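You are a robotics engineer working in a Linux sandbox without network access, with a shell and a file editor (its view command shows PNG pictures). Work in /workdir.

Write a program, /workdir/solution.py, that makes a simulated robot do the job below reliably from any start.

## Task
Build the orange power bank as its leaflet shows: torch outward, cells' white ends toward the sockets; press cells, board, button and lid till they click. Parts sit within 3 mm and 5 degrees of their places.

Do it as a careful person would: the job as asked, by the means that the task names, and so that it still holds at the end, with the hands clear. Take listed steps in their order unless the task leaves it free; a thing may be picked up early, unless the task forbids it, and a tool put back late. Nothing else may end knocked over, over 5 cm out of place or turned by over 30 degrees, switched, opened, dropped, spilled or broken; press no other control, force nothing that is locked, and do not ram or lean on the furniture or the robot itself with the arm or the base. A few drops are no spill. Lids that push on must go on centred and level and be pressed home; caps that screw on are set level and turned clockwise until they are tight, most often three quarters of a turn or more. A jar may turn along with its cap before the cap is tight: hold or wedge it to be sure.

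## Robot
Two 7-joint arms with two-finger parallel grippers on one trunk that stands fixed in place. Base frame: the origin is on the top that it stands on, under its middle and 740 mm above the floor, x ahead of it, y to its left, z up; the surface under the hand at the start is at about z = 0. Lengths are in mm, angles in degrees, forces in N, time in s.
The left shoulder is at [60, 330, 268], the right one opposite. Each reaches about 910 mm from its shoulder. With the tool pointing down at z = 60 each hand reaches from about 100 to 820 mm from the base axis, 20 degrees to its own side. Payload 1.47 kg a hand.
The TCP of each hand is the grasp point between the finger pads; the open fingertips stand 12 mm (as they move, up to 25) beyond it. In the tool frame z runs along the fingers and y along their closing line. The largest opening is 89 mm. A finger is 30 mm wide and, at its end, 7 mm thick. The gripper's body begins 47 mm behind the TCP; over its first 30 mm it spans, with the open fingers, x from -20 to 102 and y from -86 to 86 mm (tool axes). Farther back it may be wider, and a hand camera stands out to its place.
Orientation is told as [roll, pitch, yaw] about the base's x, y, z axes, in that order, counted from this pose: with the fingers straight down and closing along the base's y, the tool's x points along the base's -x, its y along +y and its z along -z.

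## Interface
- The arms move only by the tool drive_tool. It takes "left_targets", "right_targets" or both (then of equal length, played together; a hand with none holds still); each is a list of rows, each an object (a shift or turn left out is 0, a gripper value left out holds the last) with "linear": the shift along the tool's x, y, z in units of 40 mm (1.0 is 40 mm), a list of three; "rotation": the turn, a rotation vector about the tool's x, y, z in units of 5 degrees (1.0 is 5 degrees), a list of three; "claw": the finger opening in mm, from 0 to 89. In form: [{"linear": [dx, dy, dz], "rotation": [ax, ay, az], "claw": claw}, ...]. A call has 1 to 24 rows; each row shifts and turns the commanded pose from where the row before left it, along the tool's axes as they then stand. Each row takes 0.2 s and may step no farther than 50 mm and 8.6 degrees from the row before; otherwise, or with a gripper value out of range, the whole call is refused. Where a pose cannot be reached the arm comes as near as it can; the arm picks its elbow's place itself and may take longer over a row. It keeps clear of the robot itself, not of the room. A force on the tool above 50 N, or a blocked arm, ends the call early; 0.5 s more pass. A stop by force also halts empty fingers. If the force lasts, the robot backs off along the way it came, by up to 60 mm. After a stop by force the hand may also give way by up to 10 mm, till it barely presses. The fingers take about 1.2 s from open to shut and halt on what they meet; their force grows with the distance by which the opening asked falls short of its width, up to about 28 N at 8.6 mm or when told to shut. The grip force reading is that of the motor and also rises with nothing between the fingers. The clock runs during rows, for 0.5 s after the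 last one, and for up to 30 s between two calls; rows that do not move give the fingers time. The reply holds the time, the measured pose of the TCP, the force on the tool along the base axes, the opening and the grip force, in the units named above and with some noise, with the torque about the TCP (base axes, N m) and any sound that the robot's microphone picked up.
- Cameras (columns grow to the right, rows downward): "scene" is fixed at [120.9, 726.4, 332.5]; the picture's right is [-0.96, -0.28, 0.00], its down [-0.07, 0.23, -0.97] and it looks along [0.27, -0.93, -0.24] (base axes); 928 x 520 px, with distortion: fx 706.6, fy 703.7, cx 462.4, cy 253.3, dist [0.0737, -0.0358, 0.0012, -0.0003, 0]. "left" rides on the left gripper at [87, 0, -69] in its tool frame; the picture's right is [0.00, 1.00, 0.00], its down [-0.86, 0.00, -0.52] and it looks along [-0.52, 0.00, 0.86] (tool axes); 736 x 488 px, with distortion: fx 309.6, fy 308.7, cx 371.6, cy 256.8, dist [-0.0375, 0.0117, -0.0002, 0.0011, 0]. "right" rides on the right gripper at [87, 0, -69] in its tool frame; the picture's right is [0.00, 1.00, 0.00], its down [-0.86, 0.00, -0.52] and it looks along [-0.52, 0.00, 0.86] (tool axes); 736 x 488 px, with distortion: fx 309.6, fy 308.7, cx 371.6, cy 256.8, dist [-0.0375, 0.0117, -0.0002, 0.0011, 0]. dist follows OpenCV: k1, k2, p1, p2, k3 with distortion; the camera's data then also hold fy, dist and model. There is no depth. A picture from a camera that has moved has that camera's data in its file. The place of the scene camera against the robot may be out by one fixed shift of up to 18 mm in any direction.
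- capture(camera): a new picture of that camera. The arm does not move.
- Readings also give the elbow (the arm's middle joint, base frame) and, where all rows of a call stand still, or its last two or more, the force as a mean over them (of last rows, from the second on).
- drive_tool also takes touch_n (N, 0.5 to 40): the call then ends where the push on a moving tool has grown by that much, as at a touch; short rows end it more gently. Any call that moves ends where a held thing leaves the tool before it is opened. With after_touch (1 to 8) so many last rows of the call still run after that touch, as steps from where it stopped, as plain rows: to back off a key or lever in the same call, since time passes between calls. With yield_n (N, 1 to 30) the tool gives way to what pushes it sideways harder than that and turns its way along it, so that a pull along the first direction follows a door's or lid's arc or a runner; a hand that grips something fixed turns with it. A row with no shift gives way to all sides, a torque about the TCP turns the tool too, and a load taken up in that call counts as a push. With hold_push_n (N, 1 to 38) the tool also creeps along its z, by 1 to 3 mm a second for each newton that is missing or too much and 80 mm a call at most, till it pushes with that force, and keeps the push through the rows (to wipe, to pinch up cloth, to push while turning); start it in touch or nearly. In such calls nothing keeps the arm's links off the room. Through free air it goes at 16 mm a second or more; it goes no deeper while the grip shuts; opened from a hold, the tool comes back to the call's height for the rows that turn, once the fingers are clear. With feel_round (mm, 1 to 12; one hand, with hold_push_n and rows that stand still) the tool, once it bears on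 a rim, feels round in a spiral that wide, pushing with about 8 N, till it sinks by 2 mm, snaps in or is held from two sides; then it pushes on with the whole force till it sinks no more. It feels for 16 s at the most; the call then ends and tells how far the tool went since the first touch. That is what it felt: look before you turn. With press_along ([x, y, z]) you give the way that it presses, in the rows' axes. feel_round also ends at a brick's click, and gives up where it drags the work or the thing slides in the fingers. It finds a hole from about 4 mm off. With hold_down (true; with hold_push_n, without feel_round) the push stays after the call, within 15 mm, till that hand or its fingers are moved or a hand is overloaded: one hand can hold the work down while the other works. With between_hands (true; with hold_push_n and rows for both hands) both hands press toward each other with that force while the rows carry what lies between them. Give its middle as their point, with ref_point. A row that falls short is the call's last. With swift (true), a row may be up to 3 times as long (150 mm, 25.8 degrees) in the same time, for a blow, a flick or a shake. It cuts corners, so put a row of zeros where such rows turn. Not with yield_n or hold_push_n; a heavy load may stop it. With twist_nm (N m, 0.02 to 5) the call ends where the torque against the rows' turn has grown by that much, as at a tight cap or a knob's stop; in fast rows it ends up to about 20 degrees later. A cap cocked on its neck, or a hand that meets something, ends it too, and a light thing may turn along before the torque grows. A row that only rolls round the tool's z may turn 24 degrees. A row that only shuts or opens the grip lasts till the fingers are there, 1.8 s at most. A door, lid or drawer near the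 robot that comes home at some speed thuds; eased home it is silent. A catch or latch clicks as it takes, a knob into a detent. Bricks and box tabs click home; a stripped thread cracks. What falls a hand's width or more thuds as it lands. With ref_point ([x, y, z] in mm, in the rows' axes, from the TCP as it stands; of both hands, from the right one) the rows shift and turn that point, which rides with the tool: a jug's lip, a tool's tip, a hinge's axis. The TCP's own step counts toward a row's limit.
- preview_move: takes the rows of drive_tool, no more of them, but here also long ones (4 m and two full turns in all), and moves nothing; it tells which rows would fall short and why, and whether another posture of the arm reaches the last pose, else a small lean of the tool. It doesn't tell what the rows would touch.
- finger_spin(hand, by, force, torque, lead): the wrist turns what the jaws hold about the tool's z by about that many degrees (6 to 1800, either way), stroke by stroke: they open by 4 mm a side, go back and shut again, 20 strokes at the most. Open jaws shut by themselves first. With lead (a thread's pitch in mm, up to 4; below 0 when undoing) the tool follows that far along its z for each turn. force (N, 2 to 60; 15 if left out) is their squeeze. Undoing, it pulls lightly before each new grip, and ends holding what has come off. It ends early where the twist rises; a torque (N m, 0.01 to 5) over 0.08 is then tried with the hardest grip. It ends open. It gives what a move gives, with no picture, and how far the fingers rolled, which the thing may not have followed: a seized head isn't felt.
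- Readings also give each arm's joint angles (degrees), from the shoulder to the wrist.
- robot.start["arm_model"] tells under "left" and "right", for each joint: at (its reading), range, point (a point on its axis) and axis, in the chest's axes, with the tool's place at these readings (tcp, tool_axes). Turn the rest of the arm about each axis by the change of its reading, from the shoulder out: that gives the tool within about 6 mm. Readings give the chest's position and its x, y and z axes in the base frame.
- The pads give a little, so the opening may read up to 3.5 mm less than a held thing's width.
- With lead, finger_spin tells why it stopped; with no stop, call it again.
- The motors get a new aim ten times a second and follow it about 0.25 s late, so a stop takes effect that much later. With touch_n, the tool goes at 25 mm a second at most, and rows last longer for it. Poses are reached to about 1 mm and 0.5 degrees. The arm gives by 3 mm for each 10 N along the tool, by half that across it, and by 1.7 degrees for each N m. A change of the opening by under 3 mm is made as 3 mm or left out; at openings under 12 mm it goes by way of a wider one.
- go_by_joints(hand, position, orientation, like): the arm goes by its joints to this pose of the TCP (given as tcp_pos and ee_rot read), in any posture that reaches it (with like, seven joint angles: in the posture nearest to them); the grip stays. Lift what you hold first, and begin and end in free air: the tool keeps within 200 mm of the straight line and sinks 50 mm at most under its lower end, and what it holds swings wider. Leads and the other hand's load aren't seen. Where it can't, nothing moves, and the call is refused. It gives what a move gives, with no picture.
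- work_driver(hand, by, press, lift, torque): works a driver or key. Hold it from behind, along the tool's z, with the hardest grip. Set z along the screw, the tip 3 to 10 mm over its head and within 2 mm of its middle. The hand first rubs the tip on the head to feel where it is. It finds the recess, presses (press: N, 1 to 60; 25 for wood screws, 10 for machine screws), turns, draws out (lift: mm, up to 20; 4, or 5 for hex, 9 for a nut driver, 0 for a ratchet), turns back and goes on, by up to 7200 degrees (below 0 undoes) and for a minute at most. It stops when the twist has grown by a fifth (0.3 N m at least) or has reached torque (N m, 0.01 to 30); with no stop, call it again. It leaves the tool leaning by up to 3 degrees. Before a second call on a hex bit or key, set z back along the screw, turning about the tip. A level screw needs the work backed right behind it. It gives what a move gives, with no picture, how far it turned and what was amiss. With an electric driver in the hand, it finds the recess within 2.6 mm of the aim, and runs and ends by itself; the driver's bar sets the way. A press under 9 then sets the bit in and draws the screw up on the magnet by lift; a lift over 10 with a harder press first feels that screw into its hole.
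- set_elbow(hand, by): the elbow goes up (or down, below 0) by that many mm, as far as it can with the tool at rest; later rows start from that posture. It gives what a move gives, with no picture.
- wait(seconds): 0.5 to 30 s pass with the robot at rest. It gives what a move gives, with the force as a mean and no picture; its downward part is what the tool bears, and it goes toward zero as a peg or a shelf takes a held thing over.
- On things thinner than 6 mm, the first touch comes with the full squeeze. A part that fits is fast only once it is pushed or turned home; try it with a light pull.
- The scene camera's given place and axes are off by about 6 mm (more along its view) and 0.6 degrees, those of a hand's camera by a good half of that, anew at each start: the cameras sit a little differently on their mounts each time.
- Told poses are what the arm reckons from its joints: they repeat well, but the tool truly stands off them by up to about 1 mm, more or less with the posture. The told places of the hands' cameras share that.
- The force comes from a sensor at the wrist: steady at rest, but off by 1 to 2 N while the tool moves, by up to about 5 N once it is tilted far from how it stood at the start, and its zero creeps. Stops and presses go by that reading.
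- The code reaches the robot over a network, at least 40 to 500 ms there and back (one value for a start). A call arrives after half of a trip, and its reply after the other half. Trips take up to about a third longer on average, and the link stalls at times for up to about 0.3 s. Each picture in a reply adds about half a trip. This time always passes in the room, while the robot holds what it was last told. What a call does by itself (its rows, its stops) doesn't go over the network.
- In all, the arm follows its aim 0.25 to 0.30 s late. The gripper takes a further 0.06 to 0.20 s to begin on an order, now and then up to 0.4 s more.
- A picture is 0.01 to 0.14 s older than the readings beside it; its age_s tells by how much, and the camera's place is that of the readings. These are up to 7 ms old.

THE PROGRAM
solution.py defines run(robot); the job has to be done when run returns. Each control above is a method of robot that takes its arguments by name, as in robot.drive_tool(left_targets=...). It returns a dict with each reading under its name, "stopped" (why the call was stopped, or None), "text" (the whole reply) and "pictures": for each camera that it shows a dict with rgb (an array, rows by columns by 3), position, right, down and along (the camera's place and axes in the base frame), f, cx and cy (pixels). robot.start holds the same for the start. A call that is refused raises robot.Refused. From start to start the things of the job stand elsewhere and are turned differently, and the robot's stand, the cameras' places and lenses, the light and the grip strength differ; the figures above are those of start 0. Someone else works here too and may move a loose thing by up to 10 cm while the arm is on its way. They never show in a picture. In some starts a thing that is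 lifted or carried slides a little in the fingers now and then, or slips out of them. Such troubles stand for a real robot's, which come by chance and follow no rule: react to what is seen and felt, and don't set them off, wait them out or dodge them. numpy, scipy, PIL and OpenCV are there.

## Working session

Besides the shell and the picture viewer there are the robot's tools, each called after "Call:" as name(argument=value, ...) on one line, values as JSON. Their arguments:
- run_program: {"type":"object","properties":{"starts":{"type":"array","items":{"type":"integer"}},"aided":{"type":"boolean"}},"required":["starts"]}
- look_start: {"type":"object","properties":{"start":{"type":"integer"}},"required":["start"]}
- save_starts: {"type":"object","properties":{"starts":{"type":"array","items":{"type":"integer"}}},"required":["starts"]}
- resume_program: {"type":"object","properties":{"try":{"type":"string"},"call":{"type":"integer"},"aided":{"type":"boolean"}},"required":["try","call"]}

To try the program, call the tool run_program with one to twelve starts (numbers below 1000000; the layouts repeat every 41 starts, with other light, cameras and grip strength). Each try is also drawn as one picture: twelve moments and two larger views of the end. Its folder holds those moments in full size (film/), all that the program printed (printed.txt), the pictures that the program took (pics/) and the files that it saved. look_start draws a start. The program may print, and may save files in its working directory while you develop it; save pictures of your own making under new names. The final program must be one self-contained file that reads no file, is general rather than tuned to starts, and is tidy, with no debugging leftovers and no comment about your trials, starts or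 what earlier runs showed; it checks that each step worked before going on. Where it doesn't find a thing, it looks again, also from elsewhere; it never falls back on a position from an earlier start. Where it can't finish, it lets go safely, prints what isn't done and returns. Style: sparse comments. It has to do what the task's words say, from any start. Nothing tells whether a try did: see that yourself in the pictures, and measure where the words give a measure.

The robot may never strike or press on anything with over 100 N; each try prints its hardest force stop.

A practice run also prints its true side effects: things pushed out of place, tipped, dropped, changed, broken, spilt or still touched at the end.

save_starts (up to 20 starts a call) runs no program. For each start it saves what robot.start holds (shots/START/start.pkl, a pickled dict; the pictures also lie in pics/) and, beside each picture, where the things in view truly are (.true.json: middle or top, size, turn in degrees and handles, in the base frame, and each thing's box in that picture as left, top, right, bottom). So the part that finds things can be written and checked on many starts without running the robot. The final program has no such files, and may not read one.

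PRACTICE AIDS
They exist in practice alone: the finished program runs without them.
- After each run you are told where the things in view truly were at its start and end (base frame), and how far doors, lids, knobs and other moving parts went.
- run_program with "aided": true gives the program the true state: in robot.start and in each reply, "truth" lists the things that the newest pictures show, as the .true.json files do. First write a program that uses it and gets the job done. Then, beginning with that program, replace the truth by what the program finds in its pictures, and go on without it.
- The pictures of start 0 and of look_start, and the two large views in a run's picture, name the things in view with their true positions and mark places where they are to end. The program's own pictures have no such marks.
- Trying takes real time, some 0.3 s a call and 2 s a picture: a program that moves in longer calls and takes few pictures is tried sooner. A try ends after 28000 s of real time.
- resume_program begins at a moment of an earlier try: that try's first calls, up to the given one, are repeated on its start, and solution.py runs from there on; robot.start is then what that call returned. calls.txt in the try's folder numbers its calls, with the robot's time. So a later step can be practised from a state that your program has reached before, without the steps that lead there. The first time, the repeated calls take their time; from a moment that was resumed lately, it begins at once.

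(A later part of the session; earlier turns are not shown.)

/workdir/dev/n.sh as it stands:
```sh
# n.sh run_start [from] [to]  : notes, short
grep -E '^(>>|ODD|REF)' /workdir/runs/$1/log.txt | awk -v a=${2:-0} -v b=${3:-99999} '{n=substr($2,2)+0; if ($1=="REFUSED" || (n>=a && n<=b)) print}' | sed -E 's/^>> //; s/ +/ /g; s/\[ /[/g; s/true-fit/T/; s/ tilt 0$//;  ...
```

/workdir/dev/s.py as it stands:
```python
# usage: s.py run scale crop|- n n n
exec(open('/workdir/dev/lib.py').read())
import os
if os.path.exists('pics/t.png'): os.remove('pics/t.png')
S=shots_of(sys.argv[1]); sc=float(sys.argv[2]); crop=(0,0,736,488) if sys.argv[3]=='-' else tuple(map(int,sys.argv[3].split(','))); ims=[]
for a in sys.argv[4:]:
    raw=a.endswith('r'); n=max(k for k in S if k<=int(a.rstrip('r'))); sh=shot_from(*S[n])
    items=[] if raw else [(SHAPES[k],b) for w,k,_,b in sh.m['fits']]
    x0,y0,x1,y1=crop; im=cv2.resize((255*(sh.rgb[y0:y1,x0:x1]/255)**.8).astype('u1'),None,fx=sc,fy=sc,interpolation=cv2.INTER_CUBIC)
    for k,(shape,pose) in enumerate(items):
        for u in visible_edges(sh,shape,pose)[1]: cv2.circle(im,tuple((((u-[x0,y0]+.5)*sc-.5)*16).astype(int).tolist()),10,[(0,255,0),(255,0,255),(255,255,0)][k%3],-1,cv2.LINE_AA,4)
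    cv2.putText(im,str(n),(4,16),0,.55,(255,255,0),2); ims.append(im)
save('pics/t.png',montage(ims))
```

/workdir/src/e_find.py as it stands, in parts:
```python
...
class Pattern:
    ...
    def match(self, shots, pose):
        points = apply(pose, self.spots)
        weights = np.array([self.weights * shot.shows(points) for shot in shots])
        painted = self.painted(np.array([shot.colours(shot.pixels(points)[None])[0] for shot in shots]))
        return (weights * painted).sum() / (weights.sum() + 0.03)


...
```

View /workdir/pics/t.png

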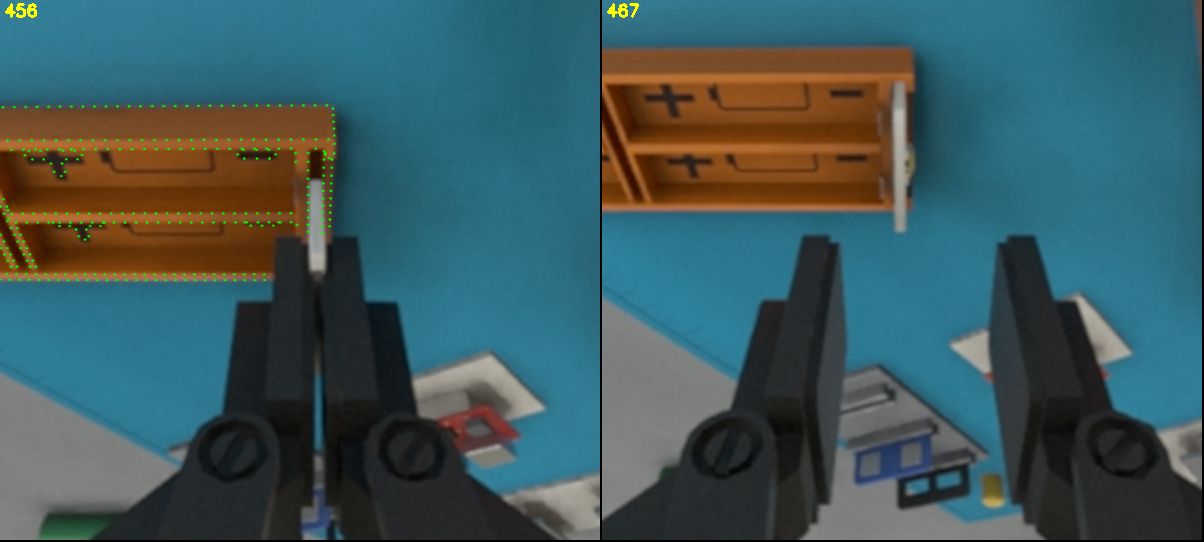

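```bash
cd /workdir && sed -n '/^def visible_edges/,$p' src/c_see.py; cat > /tmp/t.py <<'EOF'
import re,glob,collections,numpy as np
S=collections.defaultdict(list)
for d in sorted(glob.glob('runs/04[3-7]_*')):
    step=0
    for l in open(d+'/log.txt'):
        m=re.search(r'==== STEP (\d+)',l)
        if m: step=int(m[1])
        m=re.match(r'>> #(\d+) shell +\[(.*?)\] ([\d.]+) \| true-fit \[(.*?)\]',l)
        if m:
            e=np.hypot(*[float(x) for x in m[4].split()][:2]); S[step].append((float(m[3]),e))
            if e>2.6 or float(m[3])<0.7: print(d,m[1],'step',step,m[3],round(e,1))
for k in sorted(S): a=np.array(S[k]); print(k,len(a),np.percentile(a[:,0],[0,5,25,50]).round(2))
EOF
python3 /tmp/t.py
```

```text
def visible_edges(shot, shape, pose):
    """The edge points in view: their indices, pixels, outward normals and whether they are on the outline."""
    eye = apply(inv(pose), shot.camera[:3, 3])
    sight = unit(eye - shape.points)
    facing = (shape.faces * sight[:, None]).sum(2)
    rim = facing.min(1) <= 0
    index = np.flatnonzero((facing.max(1) > 0) & (rim | ~shape.smooth) & (np.abs((sight * shape.tangents).sum(1)) < 0.95))
    index = index[~shape.hides(eye, shape.points[index])]
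    index = index[shot.shows(apply(pose, shape.points[index]))]
    points = shape.points[index]
    side = unit(np.cross(sight[index], shape.tangents[index]))
    side *= np.where((side * shape.faces[index].sum(1)).sum(1) < 0, -1, 1)[:, None]
    uv, ahead, aside = (shot.pixels(apply(pose, p)) for p in (points, points + 0.1 * shape.tangents[index], points + 0.1 * side))
    normal = unit(ahead - uv)[:, ::-1] * [1, -1]
    normal *= np.where((normal * (aside - uv)).sum(1) < 0, -1, 1)[:, None]
    return index, uv, normal, rim[index] & ~shape.hides(eye, eye + 3 * (points + 0.7 * side - eye))


def edge_evidence(shot, shape, pose, reach):
    """Per edge point: how it moves across its edge with the pose, and places and strengths of edges near it."""
    index, uv, normal, outline = visible_edges(shot, shape, pose)
    keep = outline | (shape.paints[index] != "black")
    index, uv, normal, outline = index[keep], uv[keep], normal[keep], outline[keep]
    steps = np.arange(-reach - 2, reach + 2.1, 0.5)
    if len(index) < 4:
        return np.zeros((0, 6)), *np.zeros((2, 0, len(steps) - 8)), np.zeros(0)
    along = normal[:, None, None, ::-1] * [1, -1] * np.arange(-2.5, 3)[:, None]
    colours = shot.colours(uv[:, None, None] + steps[:, None, None] * normal[:, None, None] + along).mean(2)
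    slope = norm(colours[:, 2:] - colours[:, :-2])
    left, mid, right = slope[:, 2:-4], slope[:, 3:-3], slope[:, 4:-2]
    top = (mid > left) & (mid >= right)
    places = steps[4:-4] + top * 0.25 * (left - right) / np.minimum(left - 2 * mid + right, -1e-9)
    inside, outside = colours[:, :-8], colours[:, 8:]
    contrast = (0.6 * mid + 0.15 * norm(outside - inside)) / (colours[:, 4:-4].mean(2) + 30)
    lighter = (inside - outside).sum(2) / ((inside + outside).sum(2) + 60)
    fitting = np.ones(top.shape)
    for paint in set(shape.paints[index]):
        rows = shape.paints[index] == paint
        near, far = likeness(inside[rows], paint), likeness(outside[rows], paint)
        if paint == "black":
            step = near * ramp(-lighter[rows], 0, 0.1)
        elif paint == "white":
            step = near * np.maximum(ramp(lighter[rows], -0.02, 0.08), 1 - far)
        else:
            step = near * (1 - (0.75 if paint in HUES else 0.3) * far)
        fitting[rows] = np.where(outline[rows, None], step, np.maximum(near, far))
    strength = top * contrast ** 2 / (contrast ** 2 + 0.1 ** 2) * (0.08 + 0.92 * fitting)
    moved = [shot.pixels(apply(pose @ twist(0.01 * d), shape.points[index])) for d in np.eye(6)]
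    return ((np.array(moved) - uv) * normal).sum(2).T / 0.01, places, strength, np.where(outline, 1.0, 0.5)


def best_offset(J, strength, weight, sigma, reach):
    """Searches the prior's range for the twist that brings most points onto edges."""
    rng = np.random.default_rng(1)
    leverage = (J @ np.linalg.inv(J.T @ J / len(J) + np.diag(1 / sigma ** 2)) * J).sum(1)
    some = np.argsort(rng.uniform(size=len(J)) / (leverage + 1e-6))[:300]
    weight = weight * (leverage + 0.5) ** (0.8 if len(J) <= 300 else 0.4)
    J, strength, weight = J[some], strength[some], weight[some]
    tries = np.vstack([np.zeros(6), 1.2 * sigma * rng.normal(size=(900, 6))])
    blur = max(reach / 6, 1.5)
    while True:
        kernel = np.exp(-0.5 * (np.arange(-6 * blur, 6 * blur + 0.1) / (2 * blur)) ** 2)
        spread = ndimage.grey_dilation(np.log(strength + 1e-3), structure=np.log(kernel)[None], mode="constant", cval=-9)
        cell = np.clip(np.rint(2 * (tries @ J.T + reach)), 0, strength.shape[1] - 1).astype(int)
        score = np.exp(spread)[np.arange(len(J)), cell] @ weight / weight.sum() - 0.006 * ((tries / sigma) ** 2).sum(1)
        best = tries[np.argsort(-score)[:30]]
        if blur <= 1.0:
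            return best[0]
        jitter = np.linalg.cholesky(np.linalg.inv(J.T @ J / len(J) / (0.6 * blur) ** 2 + np.diag(4 / sigma ** 2)))
        tries = np.vstack([best, np.repeat(best, 15, 0) + rng.normal(size=(450, 6)) @ jitter.T])
        blur = max(1.0, np.round(1.3 * blur) / 2)


def outline_misfit(shot, shape, pose):
    """How badly a shape's outline suits a picture, whatever its exact place in it."""
    J, places, strength, weight = edge_evidence(shot, shape, pose, 3)
    rows = (weight == 1) & (strength.max(1) > 0.3)
    if rows.sum() < 20:
        return 1.0
    A, offsets = np.c_[J[rows][:, [0, 1, 2, 5]], np.ones(rows.sum())], places[rows, strength[rows].argmax(1)]
    miss = np.zeros(len(A))
    for _ in range(3):
        trust = 1 / np.hypot(1, 2 * miss)
        miss = offsets - A @ np.linalg.lstsq(A * trust[:, None], offsets * trust, rcond=None)[0]
    return np.log1p((miss / 0.3) ** 2).mean()


def fit(views, guess, sigma, search=True):
    """The pose near the guess whose edges suit the (shot, shape) views best, and the share of edges found.

    sigma says how far off the guess may be, along and about its own axes."""
    sigma, x = np.array(sigma, float), np.zeros(6)
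    reach, share = 3, 0.0
    if search:
        J = np.vstack([edge_evidence(shot, shape, guess, 0)[0] for shot, shape in views])
        reach = int(np.clip(2.5 * np.percentile(norm(J * sigma), 80), 4, 40)) if len(J) else 4
    for stage in range(4):
        found = [edge_evidence(shot, shape, guess @ twist(x), reach) for shot, shape in views]
        J, places, strength, weight = (np.concatenate(part) for part in zip(*found))
        if len(J) < 8:
            return guess, 0.0
        if search and stage == 0:
            x, reach = best_offset(J, strength, weight, sigma, reach), 4
            continue
        trust = np.concatenate([np.full(len(f[0]), min(1.0, 70 / max(len(f[0]), 1))) for f in found])
        step = np.zeros(6)
        for blur in ((1.6, 1.3, 1.1), (1.2, 1.0, 0.9), (0.9, 0.8, 0.8))[max(stage - 1, 0)]:
            pull = strength * np.exp(-0.5 * ((places - (J @ step)[:, None]) / blur) ** 2)
            total = pull.sum(1)
            w = trust * total / (total + 0.3)
            target = (pull * places).sum(1) / (total + 1e-9)
            step = np.linalg.solve((J.T * w) @ J + np.diag(1 / sigma ** 2), (J.T * w) @ target - x / sigma ** 2)
        x = x + step
        share = ramp(total, 0.05, 0.4) @ weight / weight.sum()
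    return guess @ twist(x), share
runs/043_start12 276 step 6 0.87 2.6
runs/047_start5 467 step 0 0.75 6.1
runs/047_start6 1008 step 10 0.9 4.1
runs/047_start6 1011 step 10 0.4 4.3
0 81 [0.75 0.91 0.94 0.96]
1 69 [0.92 0.93 0.95 0.96]
2 66 [0.86 0.87 0.97 0.98]
3 58 [0.87 0.91 0.93 0.94]
4 57 [0.77 0.8  0.91 0.94]
5 57 [0.93 0.94 0.96 0.98]
6 60 [0.8  0.87 0.93 0.94]
7 49 [0.93 0.94 0.97 0.99]
8 84 [0.9  0.94 0.98 0.99]
9 37 [0.9  0.95 0.97 0.99]
10 38 [0.4  0.87 0.93 0.99]
11 13 [0.75 0.79 0.85 0.87]
```

```bash
cd /workdir && W=170 sh dev/n.sh 047_start6 495 610 | grep -v -E "^REF|^ODD"; grep -E '^#(51[4-9]) ' runs/047_start6/log.txt | sed -E 's/ q=\[[^]]*\]//; s/ M=\[[^]]*\]//; s/.press_along.: \[[^]]*\]//' | cut -c1-170; grep -h -E "shut pad" runs/04[1-7]*/log.txt | sed -E 's/.*\] \(([0-9.]+), ([0-9.]+).*/\1,\2/' | tr '\n' ' '; python3 dev/s.py 047_start6 1.7 200,150,540,440 513 596 714
```

```text
#513 sight pad [-0.26 -2.47 -0.44 0 0 -0.31] 0.92 | T [-0.2 0.4 0.5] -180
#518 shut pad [0.15 0.44 -0.68 0 -0.1 0.14] (38.1, 1.4, ([-0.6, 0 , 0 ])) 
#519 again the pad slipped out of the fingers
#539 stock 5 1 {}
#539 plan pad left cost 51 price 0 [420.84 -203.86] lift 0.0
#554 sight pad [0.09 -0.27 -0.61 0.52 0.33 0.07] 0.89 | T [0.4 -0.1 0.4] 0
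#557 shut pad [-0.73 0 -0.35 0.01 -0.07 -0.04] (35.9, 4.1, ([-0.7, 0.3, -0.1])) 
#561 DROP pad way 0.85 [270 -108. 87.] ([272.0, -108.0, 11.0], 30)
#561 again the pad slipped out of the fingers
#579 stock 5 1 {}
#579 plan pad left cost 199 price 60 [272.95 -109.5 ] lift 0.0
#595 sight pad [-0.16 0.09 -0.3 0.14 0.19 -0.01] 0.97 | T [-0.1 -0.6 -6.6] 1 tilt 19
#598 table pad [0.58 0.34 -2.15 0.06 -0.01 -0.16] [-0.6 0.4 0.7] 
#600 shut pad [0.52 0.25 -2.65 -0.04 -0.01 -0.16] (34.0, 0.0, ([-0.7, 0.4, -0.2])) 
#602 again the fingers did not close on the pad
#514 drive_tool left {} t=774.9 p=[420.8, -204.5, 55.7] r=[0.0, -0.1, 85.6] F=[-0.3, -0.1, 0.0] w=50.7 g=0.0
#515 drive_tool left {'touch_n': 5} t=777.5 p=[420.8, -204.8, 33.6] r=[0.0, 0.0, 85.6] F=[-0.6, 0.0, -0.1] w=50.7 g=0.2
#516 drive_tool left {} t=779.7 p=[420.8, -204.7, 33.9] r=[0.0, 0.0, 85.6] F=[-0.5, 0.0, 0.0] w=37.4 g=5.8 ['stopped in row 3 (left hand): the held thing left the tool; t
#517 drive_tool left {} t=781.2 p=[420.8, -204.6, 34.1] r=[0.0, -0.1, 85.6] F=[-0.5, -0.1, 0.2] w=36.3 g=3.8 ['stopped in row 3 (left hand): the held thing left the tool;
#518 drive_tool left {} t=782.7 p=[420.8, -204.5, 34.1] r=[0.0, -0.1, 85.6] F=[-0.6, 0.0, 0.0] w=38.1 g=1.4 ['stopped in row 3 (left hand): the held thing left the tool; 
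#519 drive_tool left {} t=784.3 p=[420.7, -204.5, 51.7] r=[-0.1, 0.0, 85.6] F=[-0.5, 0.2, -0.8] w=34.8 g=0.0 ['stopped in row 5 (left hand): the held thing left the tool;
36.3,3.1 35.9,4.7 36.0,4.1 36.0,4.4 36.5,3.9 36.1,5.2 36.4,3.5 36.4,4.1 36.4,4.6 36.4,3.6 36.4,4.5 36.4,4.9 61.2,3.2 36.8,3.9 36.8,4.6 36.4,5.2 35.8,4.7 36.5,4.1 35.9,4.6 35.9,4.4 35.9,4.0 35.8,4.7 36.5,3.9 35.8,4.7 36.5,3.8 60.5,3.8 36.5,3.4 38.1,1.4 35.9,4.1 34.0,0.0 34.8,0.1 34.0,0.0 35.9,4.2 60.7,3.6 36.3,5.0 35.1,1.7 35.5,0.0 34.0,0.7 61.0,4.9 58.1,14.6 36.4,4.2 36.4,4.4 36.8,3.6 34.4,0.4 32.4,0.5 34.8,0.6 
```

View /workdir/pics/t.png

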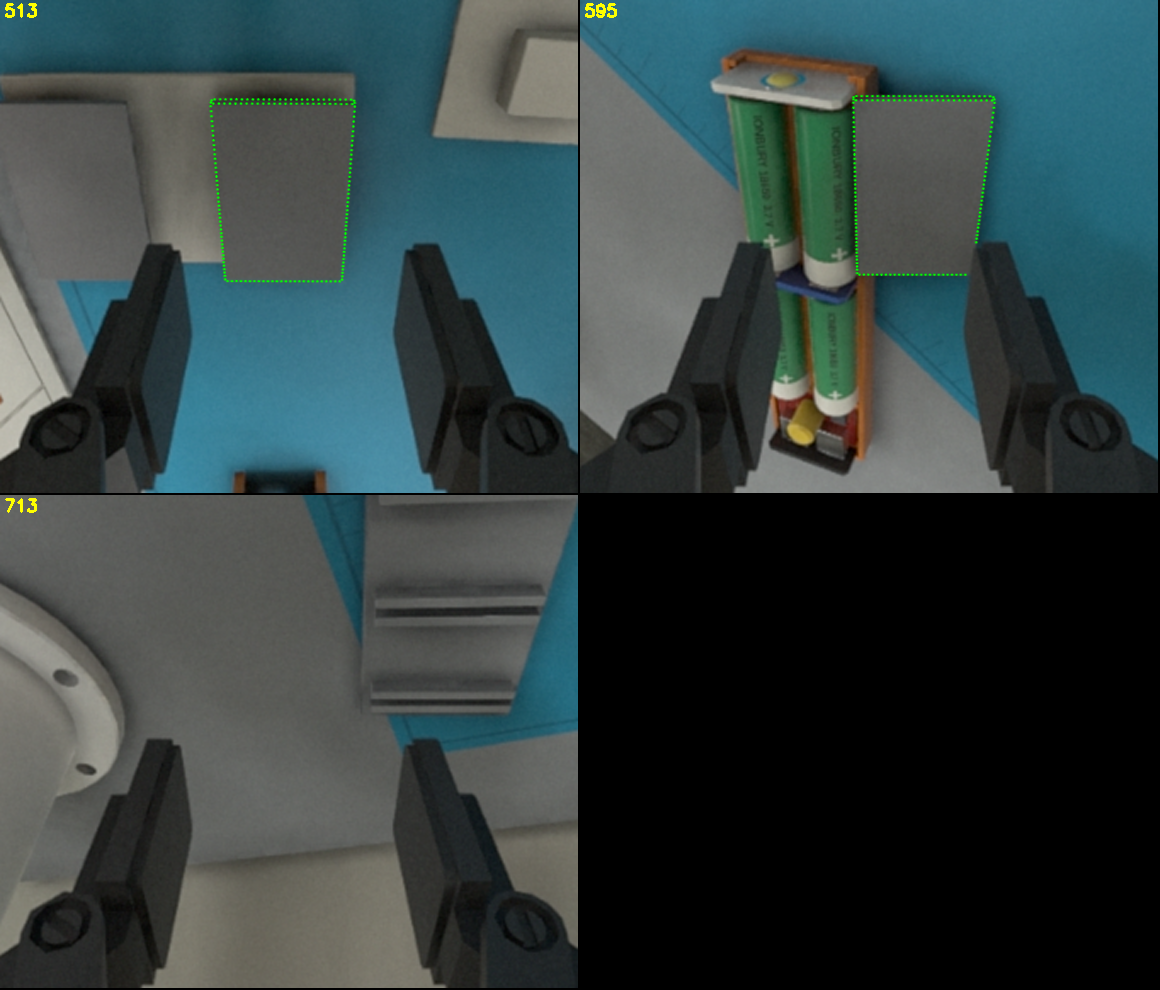

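```bash
cd /workdir && grep -E '^#(43[3-7]) ' runs/047_start7/log.txt | sed -E 's/ M=\[[^]]*\]//; s/.press_along.: \[[^]]*\]//' | cut -c1-300;  W=170 sh dev/n.sh 047_start7 418 440 | grep -v -E "^REF|^ODD"; W=150 sh dev/n.sh 047_start7 860 1155 | grep -v -E "^REF|^ODD|stock|relay none"; python3 dev/s.py 047_start7 1.7 200,150,540,440 432 900 938 1017
```

```text
#433 wait None {'seconds': 0.5}
#434 capture None {'camera': 'left'}
#435 drive_tool left {} t=663.5 p=[321.4, -342.8, 64.9] r=[0.1, 0.1, 123.0] F=[0.6, -0.9, 0.1] w=24.0 g=0.1 q=[68.3, 71.1, 1.6, 31.9, -1.5, 76.9, 12.2] ['left hand out of reach, approached as far as the arm can: row 1 (row 1: the arm is stretched; short by 5.0 mm and 2.0 degrees)']
#436 drive_tool left {'touch_n': 5} t=666.1 p=[323.0, -344.2, 43.4] r=[0.1, 0.0, 123.0] F=[0.2, -0.7, 0.5] w=24.0 g=0.0 q=[68.2, 74.9, 1.6, 28.4, -1.5, 76.7, 12.0]
#437 drive_tool left {} t=667.8 p=[323.0, -344.3, 43.4] r=[0.1, 0.0, 123.0] F=[0.3, -0.7, 0.4] w=4.0 g=0.0 q=[68.2, 74.9, 1.6, 28.4, -1.5, 76.7, 12.0]
#418 stock 5 1 {}
#418 plan relay left cost 62 price 0 [321.84 -342.75] lift 0.0
#434 sight lying button [-0.53 -0.28 0.26 0 7.92 0.18] 0.77 | T [-0.3 -0.5 -1.2] -90 tilt 90
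#434 ends lying button 1.8 1.83
#437 shut lying button [-1.98 -0.44 -15.86 -0.14 5.9 0.26] (4.0, 0.0, ([0.3, -0.7, 0.4])) 
#439 again the fingers did not close on the button
#860 DROP pad way 0.52 [216. 1. 133.] ([216.0, 6.0, 5.0], 10)
#860 again the pad slipped out of the fingers
#881 padcheck pad [-0.13 -0.02 -0.06 0 0 0.42] 0.86 
#881 plan pad left cost 128 price 60 [215.38 6.63] lift 0.0
#900 sight pad [-0.95 0.53 -0.68 -0.93 0.87 -0.16] 0.72 | T [-0.3 -0.1 -3.1] 180 tilt 10
#903 table pad [-0.04 0.64 0.69 0.06 0.02 -0.23] [0.6 -0.4 1.4] 
#905 shut pad [0.01 0.71 -1.05 -0.04 0.02 -0.23] (34.4, 0.4, ([0.8, -0.9, 3.7])) 
#907 again the fingers did not close on the pad
#924 padcheck pad [-0.33 -0.08 -0.07 0 0 0.41] 0.86 
#924 plan pad left cost 115 price 60 [216.2 6.88] lift 0.0
#939 sight pad [0.18 -0.34 -0.35 -0.26 -0.42 -0.11] 0.81 | T [-0.3 -0.6 -3.1] -0 tilt 10
#942 table pad [-0.46 0.3 1.23 0.2 0.13 -0.1 ] [0.7 -0.5 0.3] 
#944 shut pad [-0.84 -0.16 -1.09 0.3 -0.06 -0.14] (32.4, 0.5, ([0.7, -0.5, 4.5])) 
#946 again the fingers did not close on the pad
#963 padcheck pad [-0.35 -0.08 -0.08 0 0 0.39] 0.85 
#963 plan pad left cost 120 price 74 [216.19 6.64] lift 0.0
#978 sight pad [-0.12 0.6 -0.69 0.04 0.32 -0.02] 0.8 | T [-0.3 -0.2 -2.9] 180 tilt 10
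#981 table pad [-0.43 -0.35 0.83 -0.08 -0.25 0.23] [0.4 -0.3 1.4] 
#983 shut pad [-0.77 -0.11 -1.35 0.02 0.34 0.13] (34.8, 0.6, ([0 , -1.2, 3.5])) 
#985 again the fingers did not close on the pad
#1002 padcheck pad [-0.37 -0.08 -0.11 0 0 0.28] 0.84 
#1002 plan pad left cost 142 price 74 [220.9 -307.16] lift 0.0
#1018 sight pad [5.94 2.4 -1.91 2.73 -0.7 3.67] 0.4 | T [-91.2 203.6 13.4] 83
#1018 again the pad is not where it was
#1035 padcheck pad [-0.65 -0.27 0.01 0 0 0.29] 0.88 
#1035 plan pad left cost 121 price 60 [215.04 -287.99] lift 0.0
#1051 sight pad [-1.57 -0.52 -1. 4.92 -5.42 0.19] 0.34 | T [-89.8 191.6 15.6] 86
#1051 again the pad is not where it was
#1075 padcheck pad [-0.11 -0.11 0.03 0 0 0.14] 0.85 
#1075 plan pad left cost 203 price 74 [214.45 -288.31] lift 0.0
#1092 sight pad [1.18 -0.5 -0.33 -6.96 -4.15 0.66] 0.25 | T [-88.6 189.1 18.8] 85
#1092 again the pad is not where it was
#1116 padcheck pad [-0.17 -0.15 0.08 0 0 0.08] 0.82 
#1116 plan pad none
#1116 again the pad cannot be brought to its place
#1137 padcheck pad [-0.15 -0.28 0.14 0 0 0.2 ] 0.83 
#1137 plan pad left cost 190 price 60 [202.99 -289.97] lift 0.0
#1143 again the left hand cannot come down there
#1143 plan pad left cost 178 price 60 [202.99 -289.97] lift 0.0
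#1146 again the left hand cannot come down there
#1146 plan pad left cost 187 price 74 [202.99 -289.97] lift 0.0
#1149 again the left hand cannot come down there
#1149 plan pad left cost 199 price 74 [202.99 -289.97] lift 0.0
#1152 again the left hand cannot come down there
#1152 plan pad left cost 244 price 74 [202.99 -289.97] lift 0.0
#1155 again the left hand cannot come down there
```

View /workdir/pics/t.png

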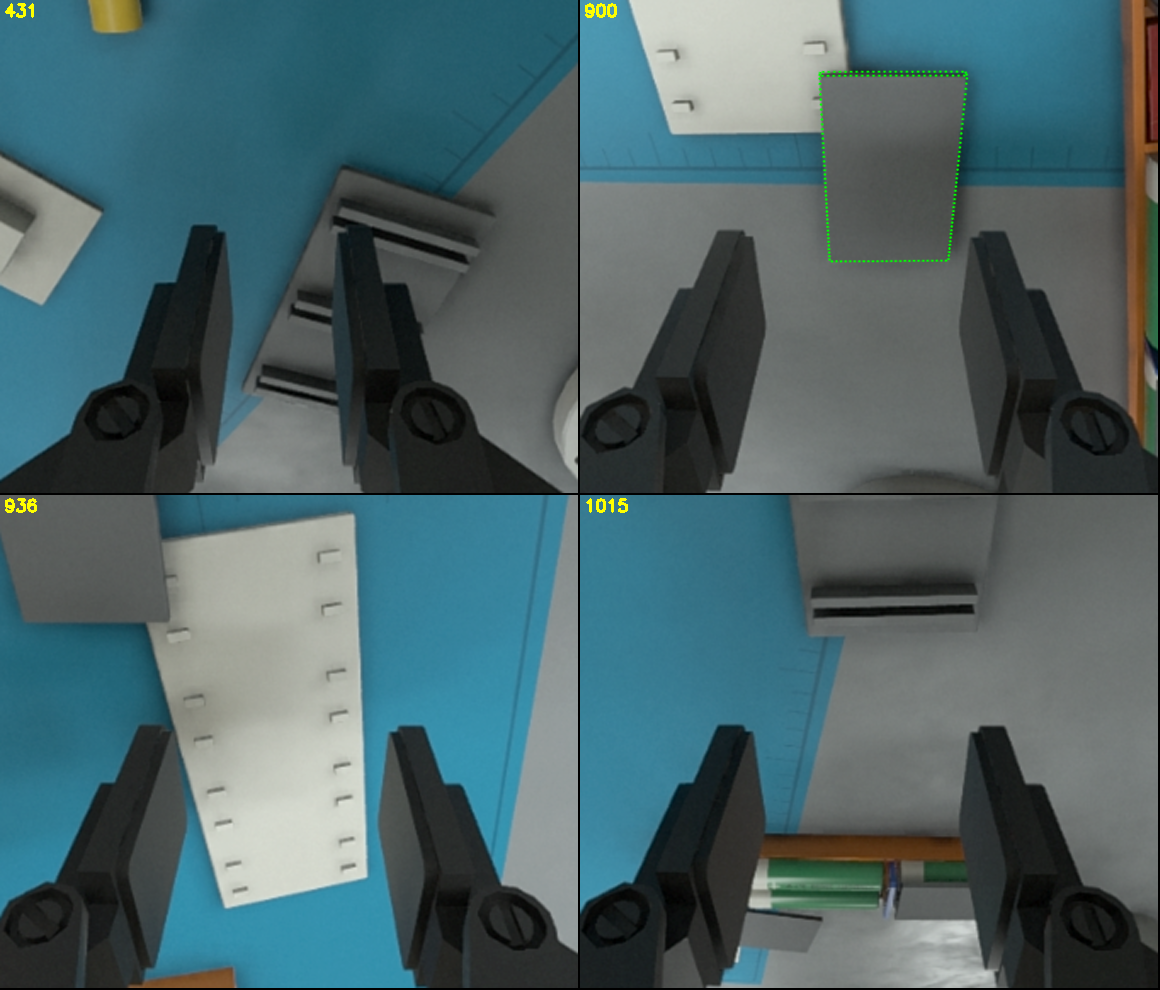

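```bash
cd /workdir && W=140 sh dev/n.sh 047_start4 327 1067 | grep -v -E "^REF|stock|relay none|shell \[|paint|load |way |ends " | cut -c1-125 | head -75
```

```text
#327 again the board slipped out of the fingers
#346 plan board none
#357 calibrated right 0.99 [5.6 -1.57 0.45 0.03 0.27 0.18]
#368 again the board had to be pushed clear
#388 plan board none
#396 again the board had to be pushed clear
#415 plan board none
#422 again the board had to be pushed clear
#442 plan board none
#450 again the board had to be pushed clear
#469 plan board none
#469 plan relay right cost 42 price 14 [334.18 -198.4 ] lift 0.0
#484 sight board [-0.18 0.17 0.03 -1.7 -0.53 -0.36] 0.93 | T [0.7 0.2 0.5] 0
#487 shut board [-0.37 0.23 -0.6 -0.06 -0.02 0.23] (31.7, 25.3, ([0.1, -0.3, 2.6])) 
#500 down board [0.01 0.43 -0.08 0.09 0 -0.06] -4 
#503 plan board right cost 58 price 0 [250 -121.] lift 0.0
#513 sight board [-0.34 0.02 -0.48 0 0 0.08] 0.96 | T [0 -0.3 0.5] 0
#516 shut board [-0.33 -0.19 -0.91 0.1 -0.1 0.02] (31.7, 24.5, ([-0.6, -0.2, 0.8])) 
#530 down board [0.02 -0.52 -1.4 0 0 0.21] -1.5 
#536 check board [1.43 0.26 0.66 -0.23 -0.11 1.21] 0.97 | T [-0.1 0.1 0.9] 0
#541 touch board [0.35 0.09 -1.61 0 0 -0.25] [-0.6 -0.6 0.9] 
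#546 pressed board [0.51 1.4 0.09 -0.7 -0.1 -0.25] (([-2.4, -2.4, 23.6]), 1) 
#548 ==== STEP 8 button real 821s
#548 plan button left cost 105 price 0 [128.98 -222.31] lift 0.0
#561 sight button [1.26 -0.39 -0.42 0 0 0 ] 0.88 | T [-0.3 0.2 0.5] 14
#564 shut button [0.2 0.02 -0.47 0 -0.1 -0.01] (12.2, 18.8, ([0.3, 1.2, 0.6])) 
#568 again the button slipped out of the fingers
#587 plan relay left cost 54 price 10 [226.56 -185.87] lift 0.0
#602 sight lying button [0.82 -0.11 -1.42 0 -3.53 -0.09] 0.87 | T [-0.4 0.2 -1.9] 91 tilt 90
#602 plan relay left cost 46 price 10 [226.38 -185.15] lift 0.0
#616 sight lying button [0.24 -0.21 -0.53 0 -0.69 0.4 ] 0.86 | T [-0.3 0.5 -1.3] -90 tilt 90
#619 shut lying button [0.29 0.37 0.05 -0.1 -0.1 -0.07] (14.1, 25.4, ([0.6, 0.9, 0 ])) 
#626 down lying button [0.18 -0.32 -0.32 0.1 0.1 -0.27] -4 
#629 plan relay up left cost 306 price 187 [275. -121.] lift 0.0
#641 sight lying button [1.25 1.2 -0.17 0 0 -0.55] 0.82 | T [1.2 -0.8 0.2] -89 tilt 90
#644 shut lying button [-0.35 0.18 0.32 0.1 0 -0.07] (12.2, 18.9, ([-0.1, 0.5, 0.6])) 
#657 down lying button [-0.32 0.16 -1.36 0.24 0.1 -0.16] -4 
#660 plan button left cost 33 price 0 [275.16 -126.96] lift 0.0
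#670 sight button [-1.71 -0.72 -0.39 0 0 0 ] 0.82 | T [-0.4 0.3 0.4] 94
#673 shut button [0.44 -0.29 -1.11 0.2 0.1 0.23] (12.2, 20.0, ([0.4, 0.8, 1. ])) 
#685 down button [0.51 -0.25 -0.33 0.2 0.1 -0.1 ] -1.5 
#691 check button [-0.36 -0.18 -0.06 0 0 0 ] 0.74 | T [-0.4 0 0.5] 94
#696 touch button [0.41 -0.64 -2.21 0.2 0.1 -0.11] [0.4 0.6 1.2] 
#700 pressed button [0.81 -0.73 -0.91 0.4 0.4 -0.11] (([-0.3, 2.4, 12.3]), 1) 
#702 ==== STEP 9 pad real 1029s
#702 plan pad left cost 37 price 0 [408.45 -188.37] lift 0.0
#712 sight pad [-0.09 0.1 0.05 0 0 -0.38] 0.76 | T [-0.4 0.5 -0.1] -179
#715 shut pad [-0.57 0.02 -0.31 -0.1 0.1 0.07] (35.8, 4.7, ([0.2, 1. , 1.1])) 
#719 DROP pad pick [409. -188. 73.] ([408.0, -188.0, 15.0], 0)
#719 again the pad slipped out of the fingers
#741 plan pad left cost 46 price 0 [408.39 -188.58] lift 0.0
#756 sight pad [0.04 -0.29 -0.56 -0.83 -1.12 -0.12] 0.8 | T [-0.7 0.5 -0.4] -180
#759 shut pad [0.14 -0.11 -0.61 0.06 0.18 0.24] (36.5, 3.9, ([0.7, 0.4, 1.1])) 
#773 down pad [-0.1 0.43 0.17 0 0.1 -0.26] -0.0 
#779 check pad [4.25 -0.88 1.89 -0.11 1.56 0.09] 0.89 | T [-0.2 4. -4.2] 0
#779 again the pad lies askew
#779 plan pad left cost 8 price 0 [328.22 -76.03] lift 0.0
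#794 sight pad [4.08 -0.78 -3.59 -0.2 -0.13 0.06] 0.93 | T [-0.9 -0.1 -0.6] -180
#797 shut pad [0.53 -0.39 -0.75 0 -0.07 0.04] (35.8, 4.7, ([0.3, 0.2, 1.3])) 
#809 down pad [-0.31 -0.11 0.01 0.2 -0.2 -0.21] -0.0 
#815 check pad [0.5 0.41 -1.04 0.03 -0.41 0.15] 0.83 | T [-0.6 0.5 -1.4] 0
#815 ==== STEP 10 pad real 1225s
#815 plan pad left cost 54 price 0 [469.94 -184.44] lift 0.0
#830 sight pad [0.08 -0.27 -0.2 4.14 -0.9 -0.04] 0.79 | T [-0.2 0.3 -0.5] -180
#833 shut pad [-0.27 0 -0.64 0.12 -0.11 -0.07] (36.5, 3.8, ([0.2, 0.2, 1.2])) 
#837 again the pad slipped out of the fingers
#856 padcheck pad [-1.39 1.01 0.13 0 0 -0.15] 0.75 
#856 plan pad none
#856 plan relay left cost 131 price 80 [453.54 -183.71] lift 0.0
#871 sight pad [0.15 -0.03 -0.33 0.91 -0.7 -0.11] 0.88 | T [-1.7 0.6 -8.7] -180 tilt 23
#875 shut pad [-1.36 0.88 2.67 0.08 0.04 -0.09] (60.5, 3.8, ([-0.4, 0.2, 5.1])) 
#883 down pad [0.2 0.22 -4.58 0.1 0 0 ] -4 
#886 plan pad left cost 95 price 60 [250 -121.] lift 0.0
#896 sight pad [-0.73 2.36 -0.14 0 0 -0.08] 0.99 | T [-0.7 -0.2 0.1] 179
#899 table pad [0.1 0.16 2.21 0.2 0 -0.08] [0.4 0.6 1. ] 
```

```bash
cd /workdir && W=140 sh dev/n.sh 047_start1 670 889 | grep -v -E "^REF|relay none|paint|way |ends " | cut -c1-135 | head -40
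```

```text
#670 again the lid slipped out of the fingers
#695 stock 7 0 {}
#708 stock 11 0 {}
#713 check lid [0.59 -1.18 3.21 0.08 2.28 0.15] 0.85 | T [0.3 -0.3 -3.4] 1 tilt 4
#718 touch lid [-0.09 0.4 -6.88 0 0.2 -0.03] [0.4 -0.5 0.5] 
#732 pressed lid [0.93 1.82 -4.98 -2.3 0.2 -0.02] (([0.8, 1.9, 45.4]), 0) 
#738 touch lid [0.06 0.5 -9.38 0 0.2 -0.03] [0 -0.3 0.8] 
ODD #753 drive_tool left ['heard: pop']
#754 pressed lid [0.63 0.05 -0.68 -2.1 1.01 -0.31] (([0.6, 2.5, 8.8]), 0) 
#760 touch lid [2.94 11.4 -24.88 -1.9 0.8 -0.21] [0.6 -0.1 -0.1] 
#776 pressed lid [0.89 1.14 -1.68 -2.7 1.2 0 ] (([-2.4, 5.4, 24.2]), 0) 
#778 again the lid does not click
#778 plan relay left cost 4 price 0 [267.23 -167.51] lift 0.0
#793 sight lid [4.34 0.29 1.17 -0.21 -1.1 -1.08] 0.86 | T [-0.6 -0.4 -1.4] -0 tilt 1
#796 shut lid [0.12 -0.05 -0.44 -0.2 0.1 -0.11] (46.3, 27.4, ([0.4, 0.1, -0.4])) 
#803 down lid [0.68 0.53 0.34 0 0 -0.03] -4 
#806 again the lid has lain on the pads
#829 padcheck pad [1.6 -0.79 -0.03 0 0 -0.13] 0.91 
#829 padcheck pad [0.74 -1.03 0.1 0 0 0.08] 0.96 
#829 stock 7 1 {}
#829 plan lid left cost 37 price 0 [276.1 -94.2] lift 0.0
#844 sight lid [-0.67 0.02 -0.75 0.03 -0.24 -0.02] 0.95 | T [-0.4 0.1 0.8] -0
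#847 shut lid [-0.17 0.04 -0.48 0.03 0.15 -0.12] (46.3, 22.9, ([0.4, 0.6, 0 ])) 
#864 load lid [0.03 0.02 0.12 -0.01 -0.17 -0.06] 1.0 | T [-0.4 0.5 0.5] -0
#864 shell [0.1 -0.1 0.31 -0.01 -0.04 0 ] 0.91 | T [-0.8 -0.2 -0.4] -0
#870 down lid [-0.25 -0.27 -0.75 0 -0.1 0 ] -1.5 
#876 check lid [0.44 -0.29 0.94 0.01 -0.31 -0.22] 1.0 | T [-0.2 0.1 1.3] 0
#881 touch lid [-0.4 -0.57 -1.71 0 0 0 ] [0.5 0.6 0.6] 
#885 pressed lid [0.01 -0.51 -0.01 0.4 -0.2 0 ] (([-0.5, 2.5, 13.5]), 1) 
```

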